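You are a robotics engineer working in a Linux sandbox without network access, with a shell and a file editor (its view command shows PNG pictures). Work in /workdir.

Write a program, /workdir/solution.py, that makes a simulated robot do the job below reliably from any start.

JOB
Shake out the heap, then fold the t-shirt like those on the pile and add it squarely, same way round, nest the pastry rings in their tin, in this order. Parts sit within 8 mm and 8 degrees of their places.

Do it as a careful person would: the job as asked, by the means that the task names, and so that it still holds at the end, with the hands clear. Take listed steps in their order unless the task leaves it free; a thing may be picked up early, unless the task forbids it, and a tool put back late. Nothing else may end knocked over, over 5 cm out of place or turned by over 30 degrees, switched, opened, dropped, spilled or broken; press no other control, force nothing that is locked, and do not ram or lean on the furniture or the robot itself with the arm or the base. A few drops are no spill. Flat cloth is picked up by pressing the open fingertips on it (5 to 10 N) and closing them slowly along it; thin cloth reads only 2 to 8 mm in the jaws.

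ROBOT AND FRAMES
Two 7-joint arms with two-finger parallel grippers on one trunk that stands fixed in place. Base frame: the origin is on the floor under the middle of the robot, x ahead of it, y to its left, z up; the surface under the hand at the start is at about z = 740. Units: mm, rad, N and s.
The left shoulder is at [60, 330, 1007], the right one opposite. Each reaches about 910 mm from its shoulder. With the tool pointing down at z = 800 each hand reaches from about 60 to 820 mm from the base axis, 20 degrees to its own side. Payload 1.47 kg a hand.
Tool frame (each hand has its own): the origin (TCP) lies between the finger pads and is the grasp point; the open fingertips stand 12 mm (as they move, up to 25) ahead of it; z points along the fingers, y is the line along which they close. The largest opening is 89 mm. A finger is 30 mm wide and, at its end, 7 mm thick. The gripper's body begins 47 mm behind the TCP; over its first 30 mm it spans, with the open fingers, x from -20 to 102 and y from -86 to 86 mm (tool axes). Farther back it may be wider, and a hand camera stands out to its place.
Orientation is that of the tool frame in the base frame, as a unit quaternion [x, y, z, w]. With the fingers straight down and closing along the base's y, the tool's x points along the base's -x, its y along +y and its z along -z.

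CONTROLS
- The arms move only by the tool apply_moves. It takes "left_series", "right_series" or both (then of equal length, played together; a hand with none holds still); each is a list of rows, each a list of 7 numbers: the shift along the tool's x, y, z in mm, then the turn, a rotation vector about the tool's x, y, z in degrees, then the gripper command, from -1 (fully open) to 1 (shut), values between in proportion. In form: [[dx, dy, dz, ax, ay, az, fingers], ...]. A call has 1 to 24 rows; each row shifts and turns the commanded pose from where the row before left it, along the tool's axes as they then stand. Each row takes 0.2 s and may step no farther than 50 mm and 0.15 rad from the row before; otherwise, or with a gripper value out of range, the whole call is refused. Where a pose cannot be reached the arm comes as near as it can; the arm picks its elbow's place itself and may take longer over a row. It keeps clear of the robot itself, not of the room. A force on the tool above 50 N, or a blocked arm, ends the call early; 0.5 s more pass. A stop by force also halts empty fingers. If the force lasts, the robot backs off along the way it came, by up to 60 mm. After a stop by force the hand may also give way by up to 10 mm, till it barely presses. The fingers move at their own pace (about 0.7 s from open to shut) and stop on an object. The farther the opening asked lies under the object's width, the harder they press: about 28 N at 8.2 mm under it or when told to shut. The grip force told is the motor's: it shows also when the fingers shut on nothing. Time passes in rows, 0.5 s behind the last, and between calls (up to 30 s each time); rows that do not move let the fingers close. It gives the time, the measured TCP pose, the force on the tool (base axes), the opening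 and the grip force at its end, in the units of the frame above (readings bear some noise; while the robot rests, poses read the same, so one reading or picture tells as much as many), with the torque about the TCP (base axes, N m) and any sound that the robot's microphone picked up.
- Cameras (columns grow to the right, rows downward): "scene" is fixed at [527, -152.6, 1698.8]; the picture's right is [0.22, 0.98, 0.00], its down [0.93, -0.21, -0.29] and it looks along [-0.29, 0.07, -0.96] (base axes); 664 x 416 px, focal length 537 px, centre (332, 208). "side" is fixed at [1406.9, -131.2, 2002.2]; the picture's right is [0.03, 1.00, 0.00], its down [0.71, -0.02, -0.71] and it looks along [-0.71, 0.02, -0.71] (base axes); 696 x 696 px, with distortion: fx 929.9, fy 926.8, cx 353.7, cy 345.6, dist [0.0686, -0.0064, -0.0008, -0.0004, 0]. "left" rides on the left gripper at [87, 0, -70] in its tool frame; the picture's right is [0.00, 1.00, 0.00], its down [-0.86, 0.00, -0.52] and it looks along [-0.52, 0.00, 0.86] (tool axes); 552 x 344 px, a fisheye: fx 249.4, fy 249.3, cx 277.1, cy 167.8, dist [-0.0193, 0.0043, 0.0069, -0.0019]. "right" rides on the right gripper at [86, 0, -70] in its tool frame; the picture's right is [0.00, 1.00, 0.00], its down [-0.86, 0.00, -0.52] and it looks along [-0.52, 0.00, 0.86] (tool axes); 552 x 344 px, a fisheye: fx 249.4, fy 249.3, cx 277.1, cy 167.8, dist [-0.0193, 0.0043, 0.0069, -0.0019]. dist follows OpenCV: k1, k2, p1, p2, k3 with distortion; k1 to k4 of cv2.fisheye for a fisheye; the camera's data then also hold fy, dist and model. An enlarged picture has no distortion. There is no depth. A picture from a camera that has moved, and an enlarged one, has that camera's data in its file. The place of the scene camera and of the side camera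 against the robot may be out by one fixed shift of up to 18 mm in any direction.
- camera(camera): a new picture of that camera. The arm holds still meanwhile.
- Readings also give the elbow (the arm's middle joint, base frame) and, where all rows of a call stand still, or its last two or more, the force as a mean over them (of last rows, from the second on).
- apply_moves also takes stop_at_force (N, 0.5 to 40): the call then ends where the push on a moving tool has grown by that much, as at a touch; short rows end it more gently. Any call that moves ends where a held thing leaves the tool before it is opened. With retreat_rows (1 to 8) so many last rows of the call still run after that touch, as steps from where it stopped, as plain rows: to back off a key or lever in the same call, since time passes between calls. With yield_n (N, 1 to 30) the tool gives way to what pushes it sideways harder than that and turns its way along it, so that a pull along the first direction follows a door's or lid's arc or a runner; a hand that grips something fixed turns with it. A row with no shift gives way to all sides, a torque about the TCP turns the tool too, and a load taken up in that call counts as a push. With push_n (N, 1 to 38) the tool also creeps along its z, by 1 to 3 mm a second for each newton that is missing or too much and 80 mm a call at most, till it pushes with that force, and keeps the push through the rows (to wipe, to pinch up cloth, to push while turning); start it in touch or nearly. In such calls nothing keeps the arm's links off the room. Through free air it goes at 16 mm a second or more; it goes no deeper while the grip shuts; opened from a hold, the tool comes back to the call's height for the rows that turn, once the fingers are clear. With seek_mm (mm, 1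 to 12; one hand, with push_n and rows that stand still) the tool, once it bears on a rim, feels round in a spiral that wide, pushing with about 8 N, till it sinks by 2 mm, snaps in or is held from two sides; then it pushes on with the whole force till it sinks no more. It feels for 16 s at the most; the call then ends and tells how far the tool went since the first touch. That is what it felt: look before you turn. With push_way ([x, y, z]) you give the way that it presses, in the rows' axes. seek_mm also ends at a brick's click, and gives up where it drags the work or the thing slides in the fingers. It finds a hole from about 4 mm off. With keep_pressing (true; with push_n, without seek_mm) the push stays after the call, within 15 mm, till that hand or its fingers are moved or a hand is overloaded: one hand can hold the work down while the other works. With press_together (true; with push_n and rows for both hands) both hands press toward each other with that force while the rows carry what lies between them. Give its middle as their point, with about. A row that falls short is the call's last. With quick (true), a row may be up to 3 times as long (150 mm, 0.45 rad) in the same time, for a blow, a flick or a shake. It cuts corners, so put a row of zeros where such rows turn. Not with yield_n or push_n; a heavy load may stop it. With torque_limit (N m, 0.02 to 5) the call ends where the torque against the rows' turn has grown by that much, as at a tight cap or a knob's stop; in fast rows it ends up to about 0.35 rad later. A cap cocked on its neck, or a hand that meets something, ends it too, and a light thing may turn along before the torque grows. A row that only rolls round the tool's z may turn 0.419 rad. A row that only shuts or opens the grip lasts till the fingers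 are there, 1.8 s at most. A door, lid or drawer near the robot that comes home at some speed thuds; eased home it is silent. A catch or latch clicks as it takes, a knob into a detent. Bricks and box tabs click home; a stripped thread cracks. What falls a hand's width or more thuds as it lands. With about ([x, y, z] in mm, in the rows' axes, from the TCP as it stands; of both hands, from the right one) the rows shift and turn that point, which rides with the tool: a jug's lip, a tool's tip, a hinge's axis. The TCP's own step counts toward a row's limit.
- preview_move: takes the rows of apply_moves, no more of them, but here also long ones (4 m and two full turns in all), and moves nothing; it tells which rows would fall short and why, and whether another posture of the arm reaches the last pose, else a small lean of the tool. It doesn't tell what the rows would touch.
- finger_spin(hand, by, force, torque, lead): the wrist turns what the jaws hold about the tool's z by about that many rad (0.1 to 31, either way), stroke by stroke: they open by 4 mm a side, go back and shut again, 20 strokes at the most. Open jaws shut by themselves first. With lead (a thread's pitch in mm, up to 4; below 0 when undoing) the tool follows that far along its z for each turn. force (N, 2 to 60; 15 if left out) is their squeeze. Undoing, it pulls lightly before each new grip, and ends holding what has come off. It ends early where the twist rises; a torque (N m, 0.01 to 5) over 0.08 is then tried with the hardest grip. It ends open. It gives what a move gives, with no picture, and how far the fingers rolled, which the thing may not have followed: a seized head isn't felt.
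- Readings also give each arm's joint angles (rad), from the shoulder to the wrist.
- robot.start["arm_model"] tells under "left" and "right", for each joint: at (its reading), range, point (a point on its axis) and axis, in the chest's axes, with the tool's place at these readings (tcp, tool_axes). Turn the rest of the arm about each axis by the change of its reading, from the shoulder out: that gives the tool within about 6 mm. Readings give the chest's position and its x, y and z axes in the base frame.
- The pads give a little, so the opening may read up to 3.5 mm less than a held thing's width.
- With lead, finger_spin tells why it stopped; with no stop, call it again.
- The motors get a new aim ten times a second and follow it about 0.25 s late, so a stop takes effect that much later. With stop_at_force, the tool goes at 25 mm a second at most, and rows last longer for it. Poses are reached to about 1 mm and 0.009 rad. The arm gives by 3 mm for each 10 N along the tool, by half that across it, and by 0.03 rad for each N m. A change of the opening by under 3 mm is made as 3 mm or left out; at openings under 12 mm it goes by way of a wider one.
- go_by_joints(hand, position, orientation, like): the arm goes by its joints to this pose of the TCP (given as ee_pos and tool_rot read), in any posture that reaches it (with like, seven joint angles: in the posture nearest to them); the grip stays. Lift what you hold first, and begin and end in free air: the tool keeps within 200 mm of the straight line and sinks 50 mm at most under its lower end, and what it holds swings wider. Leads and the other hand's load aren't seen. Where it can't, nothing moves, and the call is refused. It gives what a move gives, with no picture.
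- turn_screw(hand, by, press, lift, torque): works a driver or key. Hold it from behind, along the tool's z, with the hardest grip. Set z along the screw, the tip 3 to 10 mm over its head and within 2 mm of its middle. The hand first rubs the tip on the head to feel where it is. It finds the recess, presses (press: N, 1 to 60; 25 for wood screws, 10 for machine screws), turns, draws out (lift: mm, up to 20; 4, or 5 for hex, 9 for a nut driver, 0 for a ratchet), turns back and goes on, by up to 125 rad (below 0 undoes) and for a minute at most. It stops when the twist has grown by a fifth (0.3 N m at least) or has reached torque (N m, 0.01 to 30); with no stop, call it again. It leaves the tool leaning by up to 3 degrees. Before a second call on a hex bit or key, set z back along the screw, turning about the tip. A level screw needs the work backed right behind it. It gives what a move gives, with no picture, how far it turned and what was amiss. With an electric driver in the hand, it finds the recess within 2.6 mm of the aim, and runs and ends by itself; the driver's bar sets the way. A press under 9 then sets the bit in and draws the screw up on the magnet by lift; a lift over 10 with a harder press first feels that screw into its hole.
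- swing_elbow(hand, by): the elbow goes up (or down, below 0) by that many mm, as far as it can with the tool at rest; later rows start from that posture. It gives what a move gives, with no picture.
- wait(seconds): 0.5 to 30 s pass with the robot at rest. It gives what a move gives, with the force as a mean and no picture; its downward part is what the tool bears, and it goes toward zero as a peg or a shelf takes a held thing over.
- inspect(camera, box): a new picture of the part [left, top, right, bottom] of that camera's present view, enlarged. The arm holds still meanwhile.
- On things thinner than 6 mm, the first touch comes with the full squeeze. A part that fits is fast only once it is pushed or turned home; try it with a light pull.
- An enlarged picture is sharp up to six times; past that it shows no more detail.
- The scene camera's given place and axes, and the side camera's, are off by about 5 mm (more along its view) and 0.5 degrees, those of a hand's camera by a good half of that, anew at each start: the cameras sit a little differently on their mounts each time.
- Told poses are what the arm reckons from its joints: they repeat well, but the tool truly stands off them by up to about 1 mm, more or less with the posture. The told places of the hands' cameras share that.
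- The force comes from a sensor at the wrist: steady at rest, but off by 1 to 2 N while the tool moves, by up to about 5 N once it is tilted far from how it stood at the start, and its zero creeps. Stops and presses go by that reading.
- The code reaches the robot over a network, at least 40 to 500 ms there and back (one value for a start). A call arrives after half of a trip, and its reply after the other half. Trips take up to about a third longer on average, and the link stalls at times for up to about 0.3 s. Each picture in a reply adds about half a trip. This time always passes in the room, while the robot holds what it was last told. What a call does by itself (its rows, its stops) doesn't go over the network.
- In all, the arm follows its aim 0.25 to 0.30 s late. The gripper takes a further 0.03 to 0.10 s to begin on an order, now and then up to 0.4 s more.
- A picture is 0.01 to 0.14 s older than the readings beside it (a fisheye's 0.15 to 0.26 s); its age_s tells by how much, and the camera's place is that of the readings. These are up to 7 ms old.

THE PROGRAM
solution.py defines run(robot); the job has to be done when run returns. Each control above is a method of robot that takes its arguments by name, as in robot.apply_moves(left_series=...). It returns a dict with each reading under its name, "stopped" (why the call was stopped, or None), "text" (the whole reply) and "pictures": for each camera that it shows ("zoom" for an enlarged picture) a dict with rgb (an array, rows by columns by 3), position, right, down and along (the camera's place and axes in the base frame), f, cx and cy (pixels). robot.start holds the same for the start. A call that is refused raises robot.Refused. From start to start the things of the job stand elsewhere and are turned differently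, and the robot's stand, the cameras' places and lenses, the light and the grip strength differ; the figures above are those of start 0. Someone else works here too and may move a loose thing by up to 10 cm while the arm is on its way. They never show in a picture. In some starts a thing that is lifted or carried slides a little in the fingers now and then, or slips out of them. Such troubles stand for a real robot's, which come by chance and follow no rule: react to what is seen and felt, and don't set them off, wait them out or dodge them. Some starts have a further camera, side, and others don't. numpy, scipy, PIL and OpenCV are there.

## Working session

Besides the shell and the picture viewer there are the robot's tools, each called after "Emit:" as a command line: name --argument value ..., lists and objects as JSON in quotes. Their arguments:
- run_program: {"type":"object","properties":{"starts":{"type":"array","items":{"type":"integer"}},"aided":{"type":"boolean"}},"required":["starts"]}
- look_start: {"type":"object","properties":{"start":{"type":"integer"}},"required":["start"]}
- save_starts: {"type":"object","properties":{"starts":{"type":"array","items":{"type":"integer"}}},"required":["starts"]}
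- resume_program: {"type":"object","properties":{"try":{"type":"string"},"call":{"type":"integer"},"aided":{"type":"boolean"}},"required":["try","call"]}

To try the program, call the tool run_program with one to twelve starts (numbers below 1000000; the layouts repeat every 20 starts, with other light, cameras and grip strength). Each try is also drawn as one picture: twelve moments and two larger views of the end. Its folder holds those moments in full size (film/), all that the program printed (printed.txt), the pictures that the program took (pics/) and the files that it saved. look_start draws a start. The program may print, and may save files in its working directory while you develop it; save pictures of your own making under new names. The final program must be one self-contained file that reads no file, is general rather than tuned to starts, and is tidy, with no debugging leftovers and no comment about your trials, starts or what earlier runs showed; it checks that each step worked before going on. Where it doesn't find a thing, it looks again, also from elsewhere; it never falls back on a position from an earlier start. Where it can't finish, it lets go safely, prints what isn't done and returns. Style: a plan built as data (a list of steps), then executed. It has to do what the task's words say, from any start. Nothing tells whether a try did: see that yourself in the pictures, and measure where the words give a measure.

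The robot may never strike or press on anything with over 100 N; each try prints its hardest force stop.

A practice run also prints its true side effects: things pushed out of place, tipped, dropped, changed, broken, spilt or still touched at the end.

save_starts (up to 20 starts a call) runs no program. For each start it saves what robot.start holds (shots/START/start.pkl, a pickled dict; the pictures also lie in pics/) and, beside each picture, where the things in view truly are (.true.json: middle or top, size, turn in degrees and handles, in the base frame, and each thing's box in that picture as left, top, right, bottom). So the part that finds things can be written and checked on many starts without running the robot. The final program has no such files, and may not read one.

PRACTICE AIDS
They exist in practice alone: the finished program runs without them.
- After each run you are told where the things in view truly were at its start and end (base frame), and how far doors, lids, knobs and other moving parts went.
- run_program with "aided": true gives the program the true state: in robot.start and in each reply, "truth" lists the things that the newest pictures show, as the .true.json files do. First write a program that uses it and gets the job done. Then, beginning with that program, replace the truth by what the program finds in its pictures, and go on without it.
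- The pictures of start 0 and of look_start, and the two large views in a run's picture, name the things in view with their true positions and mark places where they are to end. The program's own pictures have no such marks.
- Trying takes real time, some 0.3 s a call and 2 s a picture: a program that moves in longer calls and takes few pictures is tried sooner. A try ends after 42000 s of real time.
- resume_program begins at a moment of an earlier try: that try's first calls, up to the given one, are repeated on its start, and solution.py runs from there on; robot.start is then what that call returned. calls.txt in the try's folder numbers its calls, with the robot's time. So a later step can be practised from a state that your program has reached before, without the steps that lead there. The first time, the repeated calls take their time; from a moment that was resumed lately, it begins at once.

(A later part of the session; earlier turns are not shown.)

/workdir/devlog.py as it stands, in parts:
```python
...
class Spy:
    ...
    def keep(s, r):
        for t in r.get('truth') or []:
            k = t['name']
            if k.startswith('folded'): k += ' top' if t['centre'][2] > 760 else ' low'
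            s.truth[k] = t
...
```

```bash
cd /workdir; for s in 0 1 2 3 4 5 6; do echo "== $s: $(grep -E '^(UL|UR|OR|OL)' runs/009_start$s/log.txt | awk '{printf "%s:%s/%s ", $1,$4,$6}')"; grep -E "^(PINCH|elbow)" runs/009_start$s/log.txt; grep "text:" runs/009_start$s/log.txt | grep -v "stopped" | cut -c1-190 | head -3; done; grep TOUCH runs/009_start{0,3}/log.txt
```

```text
== 0: UL0:1.0/3.2 UL1:0.7/1.0 UL2:1.2/2.1 UL3:0.6/2.9 UR0:38.2/0.8 UR1:2.2/23.1 UR2:1.9/2.6 OR1:140.5/127.2 OR2:46.3/38.1 OL1:1.8/1.2 
PINCH [0] 0 2 took 1.7 [690.2, -430.0, 767.8] 0.0 [0.0, 0.0, 0.1]
     text: left hand out of reach, approached as far as the arm can: row 5 (row 5: the arm would meet the other arm; short by 38.0 mm and 0.0 rad) | left joints allow a turn about the tool's
     text: right hand out of reach, approached as far as the arm can: row 2 (row 2: the arm would meet the other arm; short by 23.0 mm and 0.0 rad) | left joints allow a turn about the tool'
     text: left hand out of reach, approached as far as the arm can: row 4 (row 4: the arm would meet the other arm; short by 30.0 mm and 0.0 rad) | left joints allow a turn about the tool's
== 1: UL0:0.8/3.8 UL1:0.8/1.6 UL2:1.1/0.8 UL3:1.5/1.4 UR0:1.0/1.4 UR1:0.9/1.7 UR2:0.4/1.4 OR1:0.6/2.3 OR2:1.3/1.8 OL1:0.5/1.2 
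PINCH [24, 12, 0] 0 2 took 2.3 [690.7, -430.6, 763.7] 0.0 [-0.4, 0.4, 4.3]
== 2: UL0:1.4/2.9 UL1:0.5/1.0 UL2:0.5/1.9 UL3:1.7/2.0 UR0:0.7/2.1 UR1:0.2/1.8 UR2:1.0/1.7 OR1:96.0/85.3 OR2:1.0/0.7 OL1:1.2/2.3 
PINCH [24, 12, 0] 1.2 2 took 1.7 [692.3, -429.7, 768.9] 0.0 [-0.3, -0.1, 0.2]
     text: left hand out of reach, approached as far as the arm can: row 5 (row 5: the arm would meet the other arm; short by 23.0 mm and 0.0 rad) | left joints allow a turn about the tool's
== 3: UL0:2.1/3.3 UL1:0.8/0.7 UL2:3.2/0.7 UL3:2.1/2.6 UR0:1.0/2.0 UR1:0.3/0.9 UR2:1.1/1.4 OR1:36.3/59.9 OR2:1.8/1.6 OL1:1.4/2.7 
PINCH [28, 20, 12, 0, 0] 2.0 3 took 2.3 [691.6, -429.2, 763.4] 0.0 [-1.0, 0.9, 2.3]
     text: right hand out of reach, approached as far as the arm can: row 6 (row 6: the arm would meet the other arm; short by 18.0 mm and 0.0 rad) | left joints allow a turn about the tool'
== 4: UL0:1.8/0.6 UL1:1.4/0.6 UL2:51.6/35.7 UL3:1.3/3.3 UR0:30.6/2.7 UR1:57.7/59.1 UR2:3.4/2.4 OR1:209.2/207.9 OR2:132.0/48.3 OL1:0.8/2.0 
elbow [295.8, -433.1, 1157.0]
PINCH [0, 0, 0, 0] 1.2 3 took 2.3 [691.1, -430.6, 764.6] 0.0 [-0.3, -0.5, 5.7]
     text: left hand out of reach, approached as far as the arm can: row 4 (row 4: the arm would meet the other arm; short by 17.0 mm and 0.0 rad) | left joints allow a turn about the tool's
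     text: left hand out of reach, approached as far as the arm can: row 5 (row 5: the arm would meet the other arm; short by 30.0 mm and 0.07 rad) | left joints allow a turn about the tool'
     text: left hand out of reach, approached as far as the arm can: row 2 (row 2: the arm would meet the other arm; short by 27.0 mm and 0.0 rad) | left joints allow a turn about the tool's
== 5: UL0:0.3/2.5 UL1:0.6/0.7 UL2:36.8/1.3 UL3:1.2/1.7 UR0:27.8/1.2 UR1:60.8/51.3 UR2:0.4/1.3 OR1:138.1/126.1 OR2:66.1/39.0 OL1:0.8/2.0 
PINCH [22, 0] 0.3 1 took 1.7 [690.0, -429.9, 770.1] 0.0 [-0.3, -0.3, 0.0]
     text: left hand out of reach, approached as far as the arm can: row 4 (row 4: the arm would meet the other arm; short by 37.0 mm and 0.0 rad) | left joints allow a turn about the tool's
     text: left hand out of reach, approached as far as the arm can: row 5 (row 5: the arm would meet the other arm; short by 29.0 mm and 0.0 rad) | left joints allow a turn about the tool's
     text: left hand out of reach, approached as far as the arm can: row 1 (row 1: the arm would meet the other arm; short by 29.0 mm and 0.0 rad) | right hand out of reach, approached as fa
== 6: UL0:1.7/3.1 UL1:0.7/1.0 UL2:1.0/1.8 UL3:0.7/1.9 UR0:1.7/2.2 UR1:1.3/1.6 UR2:1.0/2.0 OR1:89.1/84.3 OR2:18.4/71.2 OL1:2.0/1.8 
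PINCH [30, 24, 18, 12, 0, 0] 0.6 2 took 7.9 [691.2, -431.7, 764.9] 1.7 [1.1, -1.2, 6.4]
     text: left hand out of reach, approached as far as the arm can: row 5 (row 5: the arm would meet the other arm; short by 15.0 mm and 0.0 rad) | left joints allow a turn about the tool's
     text: left hand out of reach, approached as far as the arm can: row 1 (row 1: the arm would meet the other arm; short by 4.0 mm and 0.0 rad) | left joints allow a turn about the tool's 
runs/009_start0/log.txt:TOUCH 20 [690.5, -429.4, 765.5] [-2.4, -0.5, 7.7]
runs/009_start0/log.txt:TOUCH 36 [691.2, -430.8, 764.8] [-4.4, -0.2, 9.3]
runs/009_start0/log.txt:TOUCH 55 [691.0, -430.1, 762.1] [-0.8, 0.2, 7.5]
runs/009_start0/log.txt:TOUCH 75 [690.1, -430.1, 757.2] [-2.4, -0.2, 7.4]
runs/009_start3/log.txt:TOUCH 20 [690.3, -429.7, 764.4] [-4.4, 1.3, 8.2]
runs/009_start3/log.txt:TOUCH 36 [691.0, -430.3, 763.6] [-5.9, 0.8, 9.4]
runs/009_start3/log.txt:TOUCH 55 [690.9, -430.5, 760.9] [-3.6, 0.1, 7.8]
runs/009_start3/log.txt:TOUCH 75 [691.0, -430.2, 755.9] [-2.6, 0.8, 7.6]
```

```bash
cd /workdir; for s in 0 1 2 3 4 6; do echo "== $s"; grep -E "^(GRIP|SET)|STOP" runs/009_start$s/log.txt | sed -e 's/apply_moves//; s/; the commanded pose is now the measured one//' | cut -c1-150 | tr '\n' ';' | cut -c1-1300; echo; done
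```

```text
== 0
GRIP smallest 15.9 0.1;SET smallest True [0.8, -0.4, 0.3] [0.2, 0.0, 0.5];GRIP small 28.1 17.6;#49  16s t=99.1 {'stop_at_force': 3} STOP stopped in row 4 (left hand): the force on the tool changed by as much as was asked; the commanded pose now ;SET small False [0.4, 0.4, 1.6] [-0.1, -0.1, 0.7];GRIP medium 37.1 17.0;#60  15s t=117.3 {'stop_at_force': 3} STOP stopped in row 4 (left hand): the force on the tool changed by as much as was asked; the commanded pose now;SET medium False [0.3, 0.1, 2.4] [-0.1, -0.2, 0.7];GRIP large 47.3 18.2;#71  15s t=135.2 {'stop_at_force': 3} STOP stopped in row 4 (left hand): the force on the tool changed by as much as was asked; the commanded pose now;SET large False [-0.2, 0.1, 0.9] [0.5, 0.1, 0.6];GRIP largest 57.7 18.0;#82  10s t=151.7 {'stop_at_force': 3} STOP stopped in row 2 (left hand): the force on the tool changed by as much as was asked; the commanded pose now;SET largest False [0.7, 0.3, 32.8] [-0.1, -0.1, 0.3];

== 1
GRIP largest 57.2 17.9;#38  13s t=71.9 {'stop_at_force': 3} STOP stopped in row 4 (left hand): the force on the tool changed by as much as was asked; the commanded pose now ;SET largest False [-0.7, 0.6, 1.7] [0.2, 0.0, 0.7];GRIP large 47.9 18.1;#49  12s t=85.3 {'stop_at_force': 3} STOP stopped in row 3 (left hand): the force on the tool changed by as much as was asked; the commanded pose now ;SET large False [-0.3, -0.9, 3.9] [-0.2, 0.3, 0.4];GRIP medium 38.2 17.8;#60  7s t=100.0 {'stop_at_force': 3} STOP stopped in row 2 (left hand): the force on the tool changed by as much as was asked; the commanded pose now ;SET medium False [-0.4, 0.0, 24.9] [-0.2, -0.1, 0.7];GRIP small 28.8 18.3;#71  9s t=113.3 {'stop_at_force': 3} STOP stopped in row 2 (left hand): the force on the tool changed by as much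 as was asked; the commanded pose now ;SET small False [-0.3, -0.1, 24.4] [-0.1, 0.3, 0.3];GRIP smallest 18.7 19.4;#82  13s t=127.3 {'stop_at_force': 3} STOP stopped in row 3 (left hand): the force on the tool changed by as much as was asked; the commanded pose now;SET smallest False [0.0, 0.8, 3.5] [-0.1, 0.3, 0.8];

== 2
GRIP smallest 19.2 18.3;#38  13s t=66.5 {'stop_at_force': 3} STOP stopped in row 4 (left hand): the force on the tool changed by as much as was asked; the commanded pose now ;SET smallest False [-0.4, -0.2, 3.0] [0.0, 0.2, 0.3];GRIP small 28.9 18.0;#49  12s t=82.5 {'stop_at_force': 3} STOP stopped in row 4 (left hand): the force on the tool changed by as much as was asked; the commanded pose now ;SET small False [0.1, 0.1, 1.2] [0.3, 0.0, 0.3];GRIP medium 37.5 18.8;#60  14s t=96.8 {'stop_at_force': 3} STOP stopped in row 4 (left hand): the force on the tool changed by as much as was asked; the commanded pose now ;SET medium False [0.2, 0.6, 1.0] [0.5, -0.7, 1.6];GRIP large 48.1 18.3;#71  13s t=110.7 {'stop_at_force': 3} STOP stopped in row 4 (left hand): the force on the tool changed by as much as was asked; the commanded pose now;SET large False [-0.2, -0.1, 2.5] [-0.1, -0.3, 0.3];GRIP largest 57.5 18.5;#82  13s t=124.7 {'stop_at_force': 3} STOP stopped in row 4 (left hand): the force on the tool changed by as much as was asked; the commanded pose now;SET largest False [0.2, 1.1, 2.3] [0.2, 0.2, 0.6];

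== 3
GRIP largest 56.8 18.4;#38  12s t=68.1 {'stop_at_force': 3} STOP stopped in row 4 (left hand): the force on the tool changed by as much as was asked; the commanded pose now ;SET largest False [0.3, 0.2, 2.6] [0.5, 0.2, 0.1];GRIP large 44.4 0.0;#49  7s t=80.8 {'stop_at_force': 3} STOP stopped in row 3 (left hand): the force on the tool changed by as much as was asked; the commanded pose now l;SET large False [-0.7, -0.4, 4.0] [0.2, 0.3, 0.9];GRIP medium 38.9 18.1;#60  12s t=94.9 {'stop_at_force': 3} STOP stopped in row 3 (left hand): the force on the tool changed by as much as was asked; the commanded pose now ;SET medium False [0.4, 1.0, 3.6] [0.6, 0.2, 0.9];GRIP small 29.2 18.3;#71  11s t=108.5 {'stop_at_force': 3} STOP stopped in row 3 (left hand): the force on the tool changed by as much as was asked; the commanded pose now;SET small False [-0.8, 1.1, 3.5] [0.0, 0.5, 1.1];GRIP smallest 19.6 18.5;#82  7s t=120.3 {'stop_at_force': 3} STOP stopped in row 2 (left hand): the force on the tool changed by as much as was asked; the commanded pose now ;SET smallest False [-0.7, -0.1, 25.0] [0.2, 0.2, -0.2];

== 4
#11  4s t=25.7 {} STOP stopped in row 2 (left hand): the arm was blocked (arm near the other arm);GRIP smallest 18.8 16.0;SET smallest True [0.8, 0.5, -0.3] [-0.1, 0.1, -0.1];GRIP small 28.3 18.1;#50  9s t=94.4 {'stop_at_force': 3} STOP stopped in row 2 (left hand): the force on the tool changed by as much as was asked; the commanded pose now l;SET small False [-0.4, 0.1, 35.0] [0.0, -0.1, 1.1];GRIP medium 37.5 17.3;#61  8s t=110.0 {'stop_at_force': 3} STOP stopped in row 2 (left hand): the force on the tool changed by as much as was asked; the commanded pose now ;SET medium False [-0.1, -0.5, 34.0] [0.0, 0.1, 0.5];GRIP large 47.9 17.7;#72  8s t=125.4 {'stop_at_force':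 3} STOP stopped in row 1 (left hand): the force on the tool changed by as much as was asked; the commanded pose now ;SET large False [0.7, 1.1, 32.3] [-0.3, 0.2, 0.4];GRIP largest 58.0 17.8;#83  8s t=142.2 {'stop_at_force': 3} STOP stopped in row 1 (left hand): the force on the tool changed by as much as was asked; the commanded pose now ;SET largest False [0.5, -0.5, 31.4] [-0.2, 0.2, 0.4];

== 6
GRIP smallest 19.5 18.7;#38  10s t=79.8 {'stop_at_force': 3} STOP stopped in row 4 (left hand): the force on the tool changed by as much as was asked; the commanded pose now ;SET smallest False [-0.1, -0.1, 1.9] [0.2, 0.2, 0.2];GRIP small 29.2 18.0;#49  12s t=94.5 {'stop_at_force': 3} STOP stopped in row 4 (left hand): the force on the tool changed by as much as was asked; the commanded pose now ;SET small False [0.5, 0.3, 2.7] [0.1, 0.1, 0.1];GRIP medium 38.4 17.5;#60  12s t=107.6 {'stop_at_force': 3} STOP stopped in row 4 (left hand): the force on the tool changed by as much as was asked; the commanded pose now;SET medium False [-0.6, 0.2, 1.3] [0.3, 0.1, 0.2];GRIP large 47.2 18.1;SET large True [-1.1, -0.4, 0.4] [-0.2, 0.2, 0.0];GRIP largest 57.5 18.0;#82  6s t=132.5 {'stop_at_force': 3} STOP stopped in row 1 (left hand): the force on the tool changed by as much as was asked; the commanded pose now ;SET largest False [-0.3, -0.5, 31.3] [0.2, 0.2, -0.5];
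```

```bash
cd /workdir; cat > /tmp/rv.py <<'E'
import pickle,sys,cv2,numpy as np
def mont(ims,cols,size):
    ims=[cv2.resize(i,(size,size),interpolation=cv2.INTER_AREA) for i in ims]
    while len(ims)%cols: ims.append(np.zeros_like(ims[0]))
    return np.vstack([np.hstack(ims[i:i+cols]) for i in range(0,len(ims),cols)])
if __name__=='__main__':
    ims=[]
    for spec in sys.argv[4:]:
        r,idx=spec.split(':'); K=pickle.load(open(f'runs/{r}/keep.pkl','rb'))
        for i in idx.split(','):
            k=K[int(i)]; im=k[1]['rgb'].copy(); cv2.putText(im,f'{r[-2:]}:{i} {k[0]}',(4,24),0,.8,(255,255,0),2); ims.append(im)
    cv2.imwrite(sys.argv[1],mont(ims,int(sys.argv[2]),int(sys.argv[3]))[...,::-1])
E
python3 /tmp/rv.py /tmp/a.png 4 360 009_start5:0,1,3,4,5,9,10,22 009_start2:0,3,21,22; python3 - <<'E'
import pickle
for s,n in ((0,'smallest pastry ring'),(3,'large pastry ring'),(1,'ring tin')):
    K=pickle.load(open(f'/workdir/runs/009_start{s}/keep.pkl','rb')); last=None
    for i,k in enumerate(K):
        c=k[2][n]['centre']
        if c!=last: print(s,i,k[0],c)
        last=c
E
```

```text
0 0 survey [395.0, 75.0, 756.0]
0 4 near smallest [347.0, 133.0, 756.0]
3 0 survey [293.0, -50.0, 756.0]
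3 8 near large [315.0, 6.0, 756.0]
3 9 hold large [291.0, -17.0, 764.0]
1 0 survey [489.0, 75.0, 751.0]
1 10 after large [490.0, 74.0, 751.0]
1 17 hold small [498.0, 57.0, 751.0]
```

View /tmp/a.png

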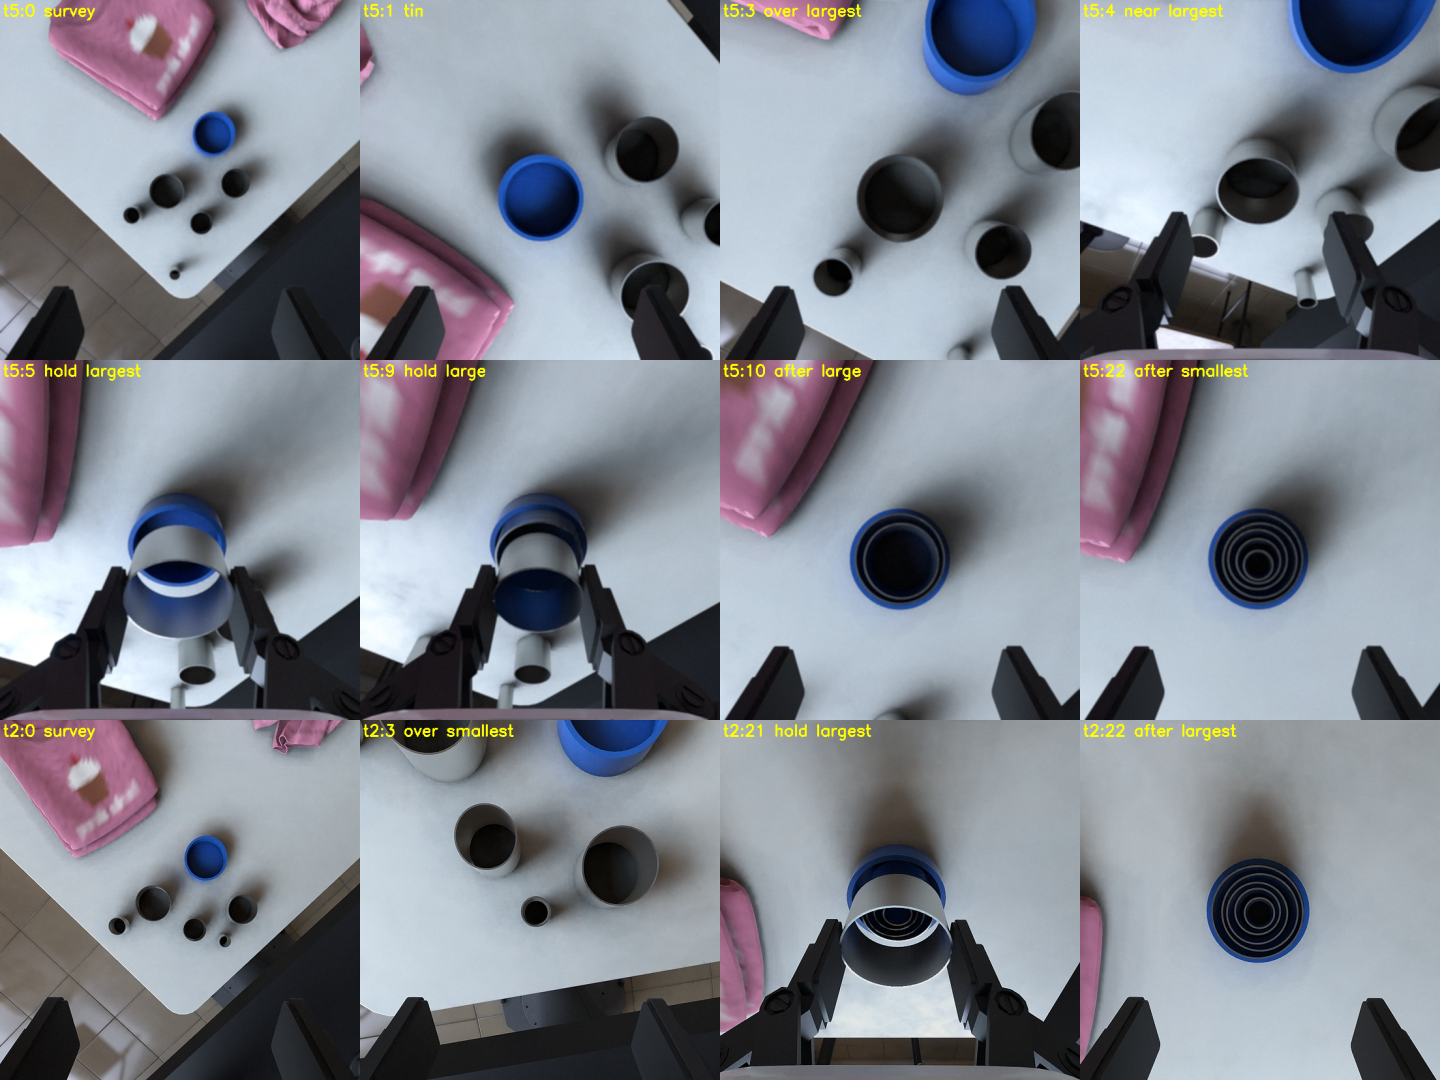

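```bash
cd /workdir
python3 - <<'E'
import re
for r in ['007_start%d'%i for i in (0,1,2,3,5,6)]+['008_start%d'%i for i in (7,8,10,12,13)]:
    L=open(f'runs/{r}/log.txt').read().split('\n')
    for i,l in enumerate(L):
        if l.startswith('HOLD'):
            for j in range(i,min(i+25,len(L))):
                if L[j].startswith('#') and 'inspect' in L[j]:
                    t=L[j+1]; oc=re.search(r'"own_corners": (\[\[.*?\]\])',t); nk=re.search(r'"neck": (\[.*?\])',t); lo=re.search(r'"lies_open": ([\d.]+)',t)
                    fe=[x for x in L[j:j+4] if x.startswith('far end')]
                    print(r[2:],l[5:],oc and oc[1].replace(', ',','),'neck',nk and nk[1].replace(', ',','),lo and lo[1],fe[0][8:].replace('.0','') if fe else ''); break
E
```

```text
7_start0 (3, 19) (1, 57) [[440,-446,742],[236,-572,745],[357,-613,749],[288,-145,756]] neck [410,-358,742] 0.48 
7_start0 (3, 19) (2, 27) [[563,-248,742],[514,-572,742],[256,-555,753],[236,-152,750]] neck [336,-373,746] 0.73 
7_start1 (2, 32) (0, 32) [[225,-580,742],[483,-419,757],[281,-143,746],[498,-518,748]] neck [474,-260,742] 0.57 
7_start1 (2, 30) (3, 25) [[526,-549,742],[561,-226,749],[258,-148,744],[221,-558,752]] neck [342,-355,746] 0.71 
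7_start2 (3, 19) (2, 37) [[563,-266,742],[494,-586,743],[250,-591,742],[235,-154,749]] neck [322,-385,742] 0.73 
7_start3 (2, 27) (3, 29) [[531,-555,749],[561,-234,746],[238,-143,755],[253,-554,755]] neck [338,-370,746] 0.73 
7_start5 (3, 21) (1, 113) [[463,-397,742],[318,-578,753],[439,-586,748],[283,-144,759]] neck [449,-328,742] 0.54 
7_start5 (3, 21) (2, 29) [[547,-235,748],[515,-556,743],[263,-557,759],[246,-147,754]] neck [335,-378,747] 0.72 
7_start6 (3, 33) (1, 38) [[369,-435,742],[224,-587,742],[548,-493,749],[292,-160,744]] neck [472,-241,742] 0.68 
7_start6 (3, 32) (2, 29) [[544,-204,742],[527,-529,745],[228,-559,745],[227,-150,741]] neck [327,-334,746] 0.71 
8_start7 (3, 21) (2, 92) [[514,-236,742],[312,-471,751],[249,-373,752],[272,-117,828]] neck [407,-211,746] 0.46 [514, -230] [312, -468] -40 312.2
8_start8 (3, 28) (1, 131) [[406,-313,741],[229,-530,749],[394,-482,748],[266,-106,821]] neck [394,-225,742] 0.49 [426, -270] [386, -494] -4 227.5
8_start8 (3, 28) (2, 30) [[542,-206,742],[514,-529,742],[260,-545,759],[264,-143,755]] neck [329,-345,746] 0.68 [544, -214] [512, -528] -5 315.6
8_start10 (3, 22) (1, 146) [[448,-281,742],[356,-550,743],[436,-506,750],[272,-122,829]] neck [430,-248,746] 0.52 [456, -270] [432, -516] -2 247.2
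8_start10 (3, 22) (2, 29) [[561,-211,742],[534,-536,746],[258,-569,766],[273,-158,765]] neck [348,-364,762] 0.73 [562, -214] [532, -534] -5 321.4
8_start12 (2, 23) (0, 34) [[265,-554,759],[414,-385,741],[259,-106,829],[509,-467,749]] neck [455,-211,742] 0.6 [494, -238] [514, -474] 10 236.8
8_start12 (2, 23) (3, 24) [[527,-575,742],[581,-255,742],[259,-141,765],[266,-558,761]] neck [344,-366,746] 0.74 [580, -252] [524, -568] -10 320.9
8_start13 (3, 62) (1, 37) [[378,-335,742],[264,-507,759],[529,-434,749],[269,-73,813]] neck [462,-181,742] 0.64 [484, -196] [534, -440] 12 249.1
8_start13 (3, 71) (2, 24) [[520,-181,742],[526,-505,743],[259,-556,770],[291,-116,749]] neck [345,-372,746] 0.69 [524, -182] [534, -498] 2 316.2
```

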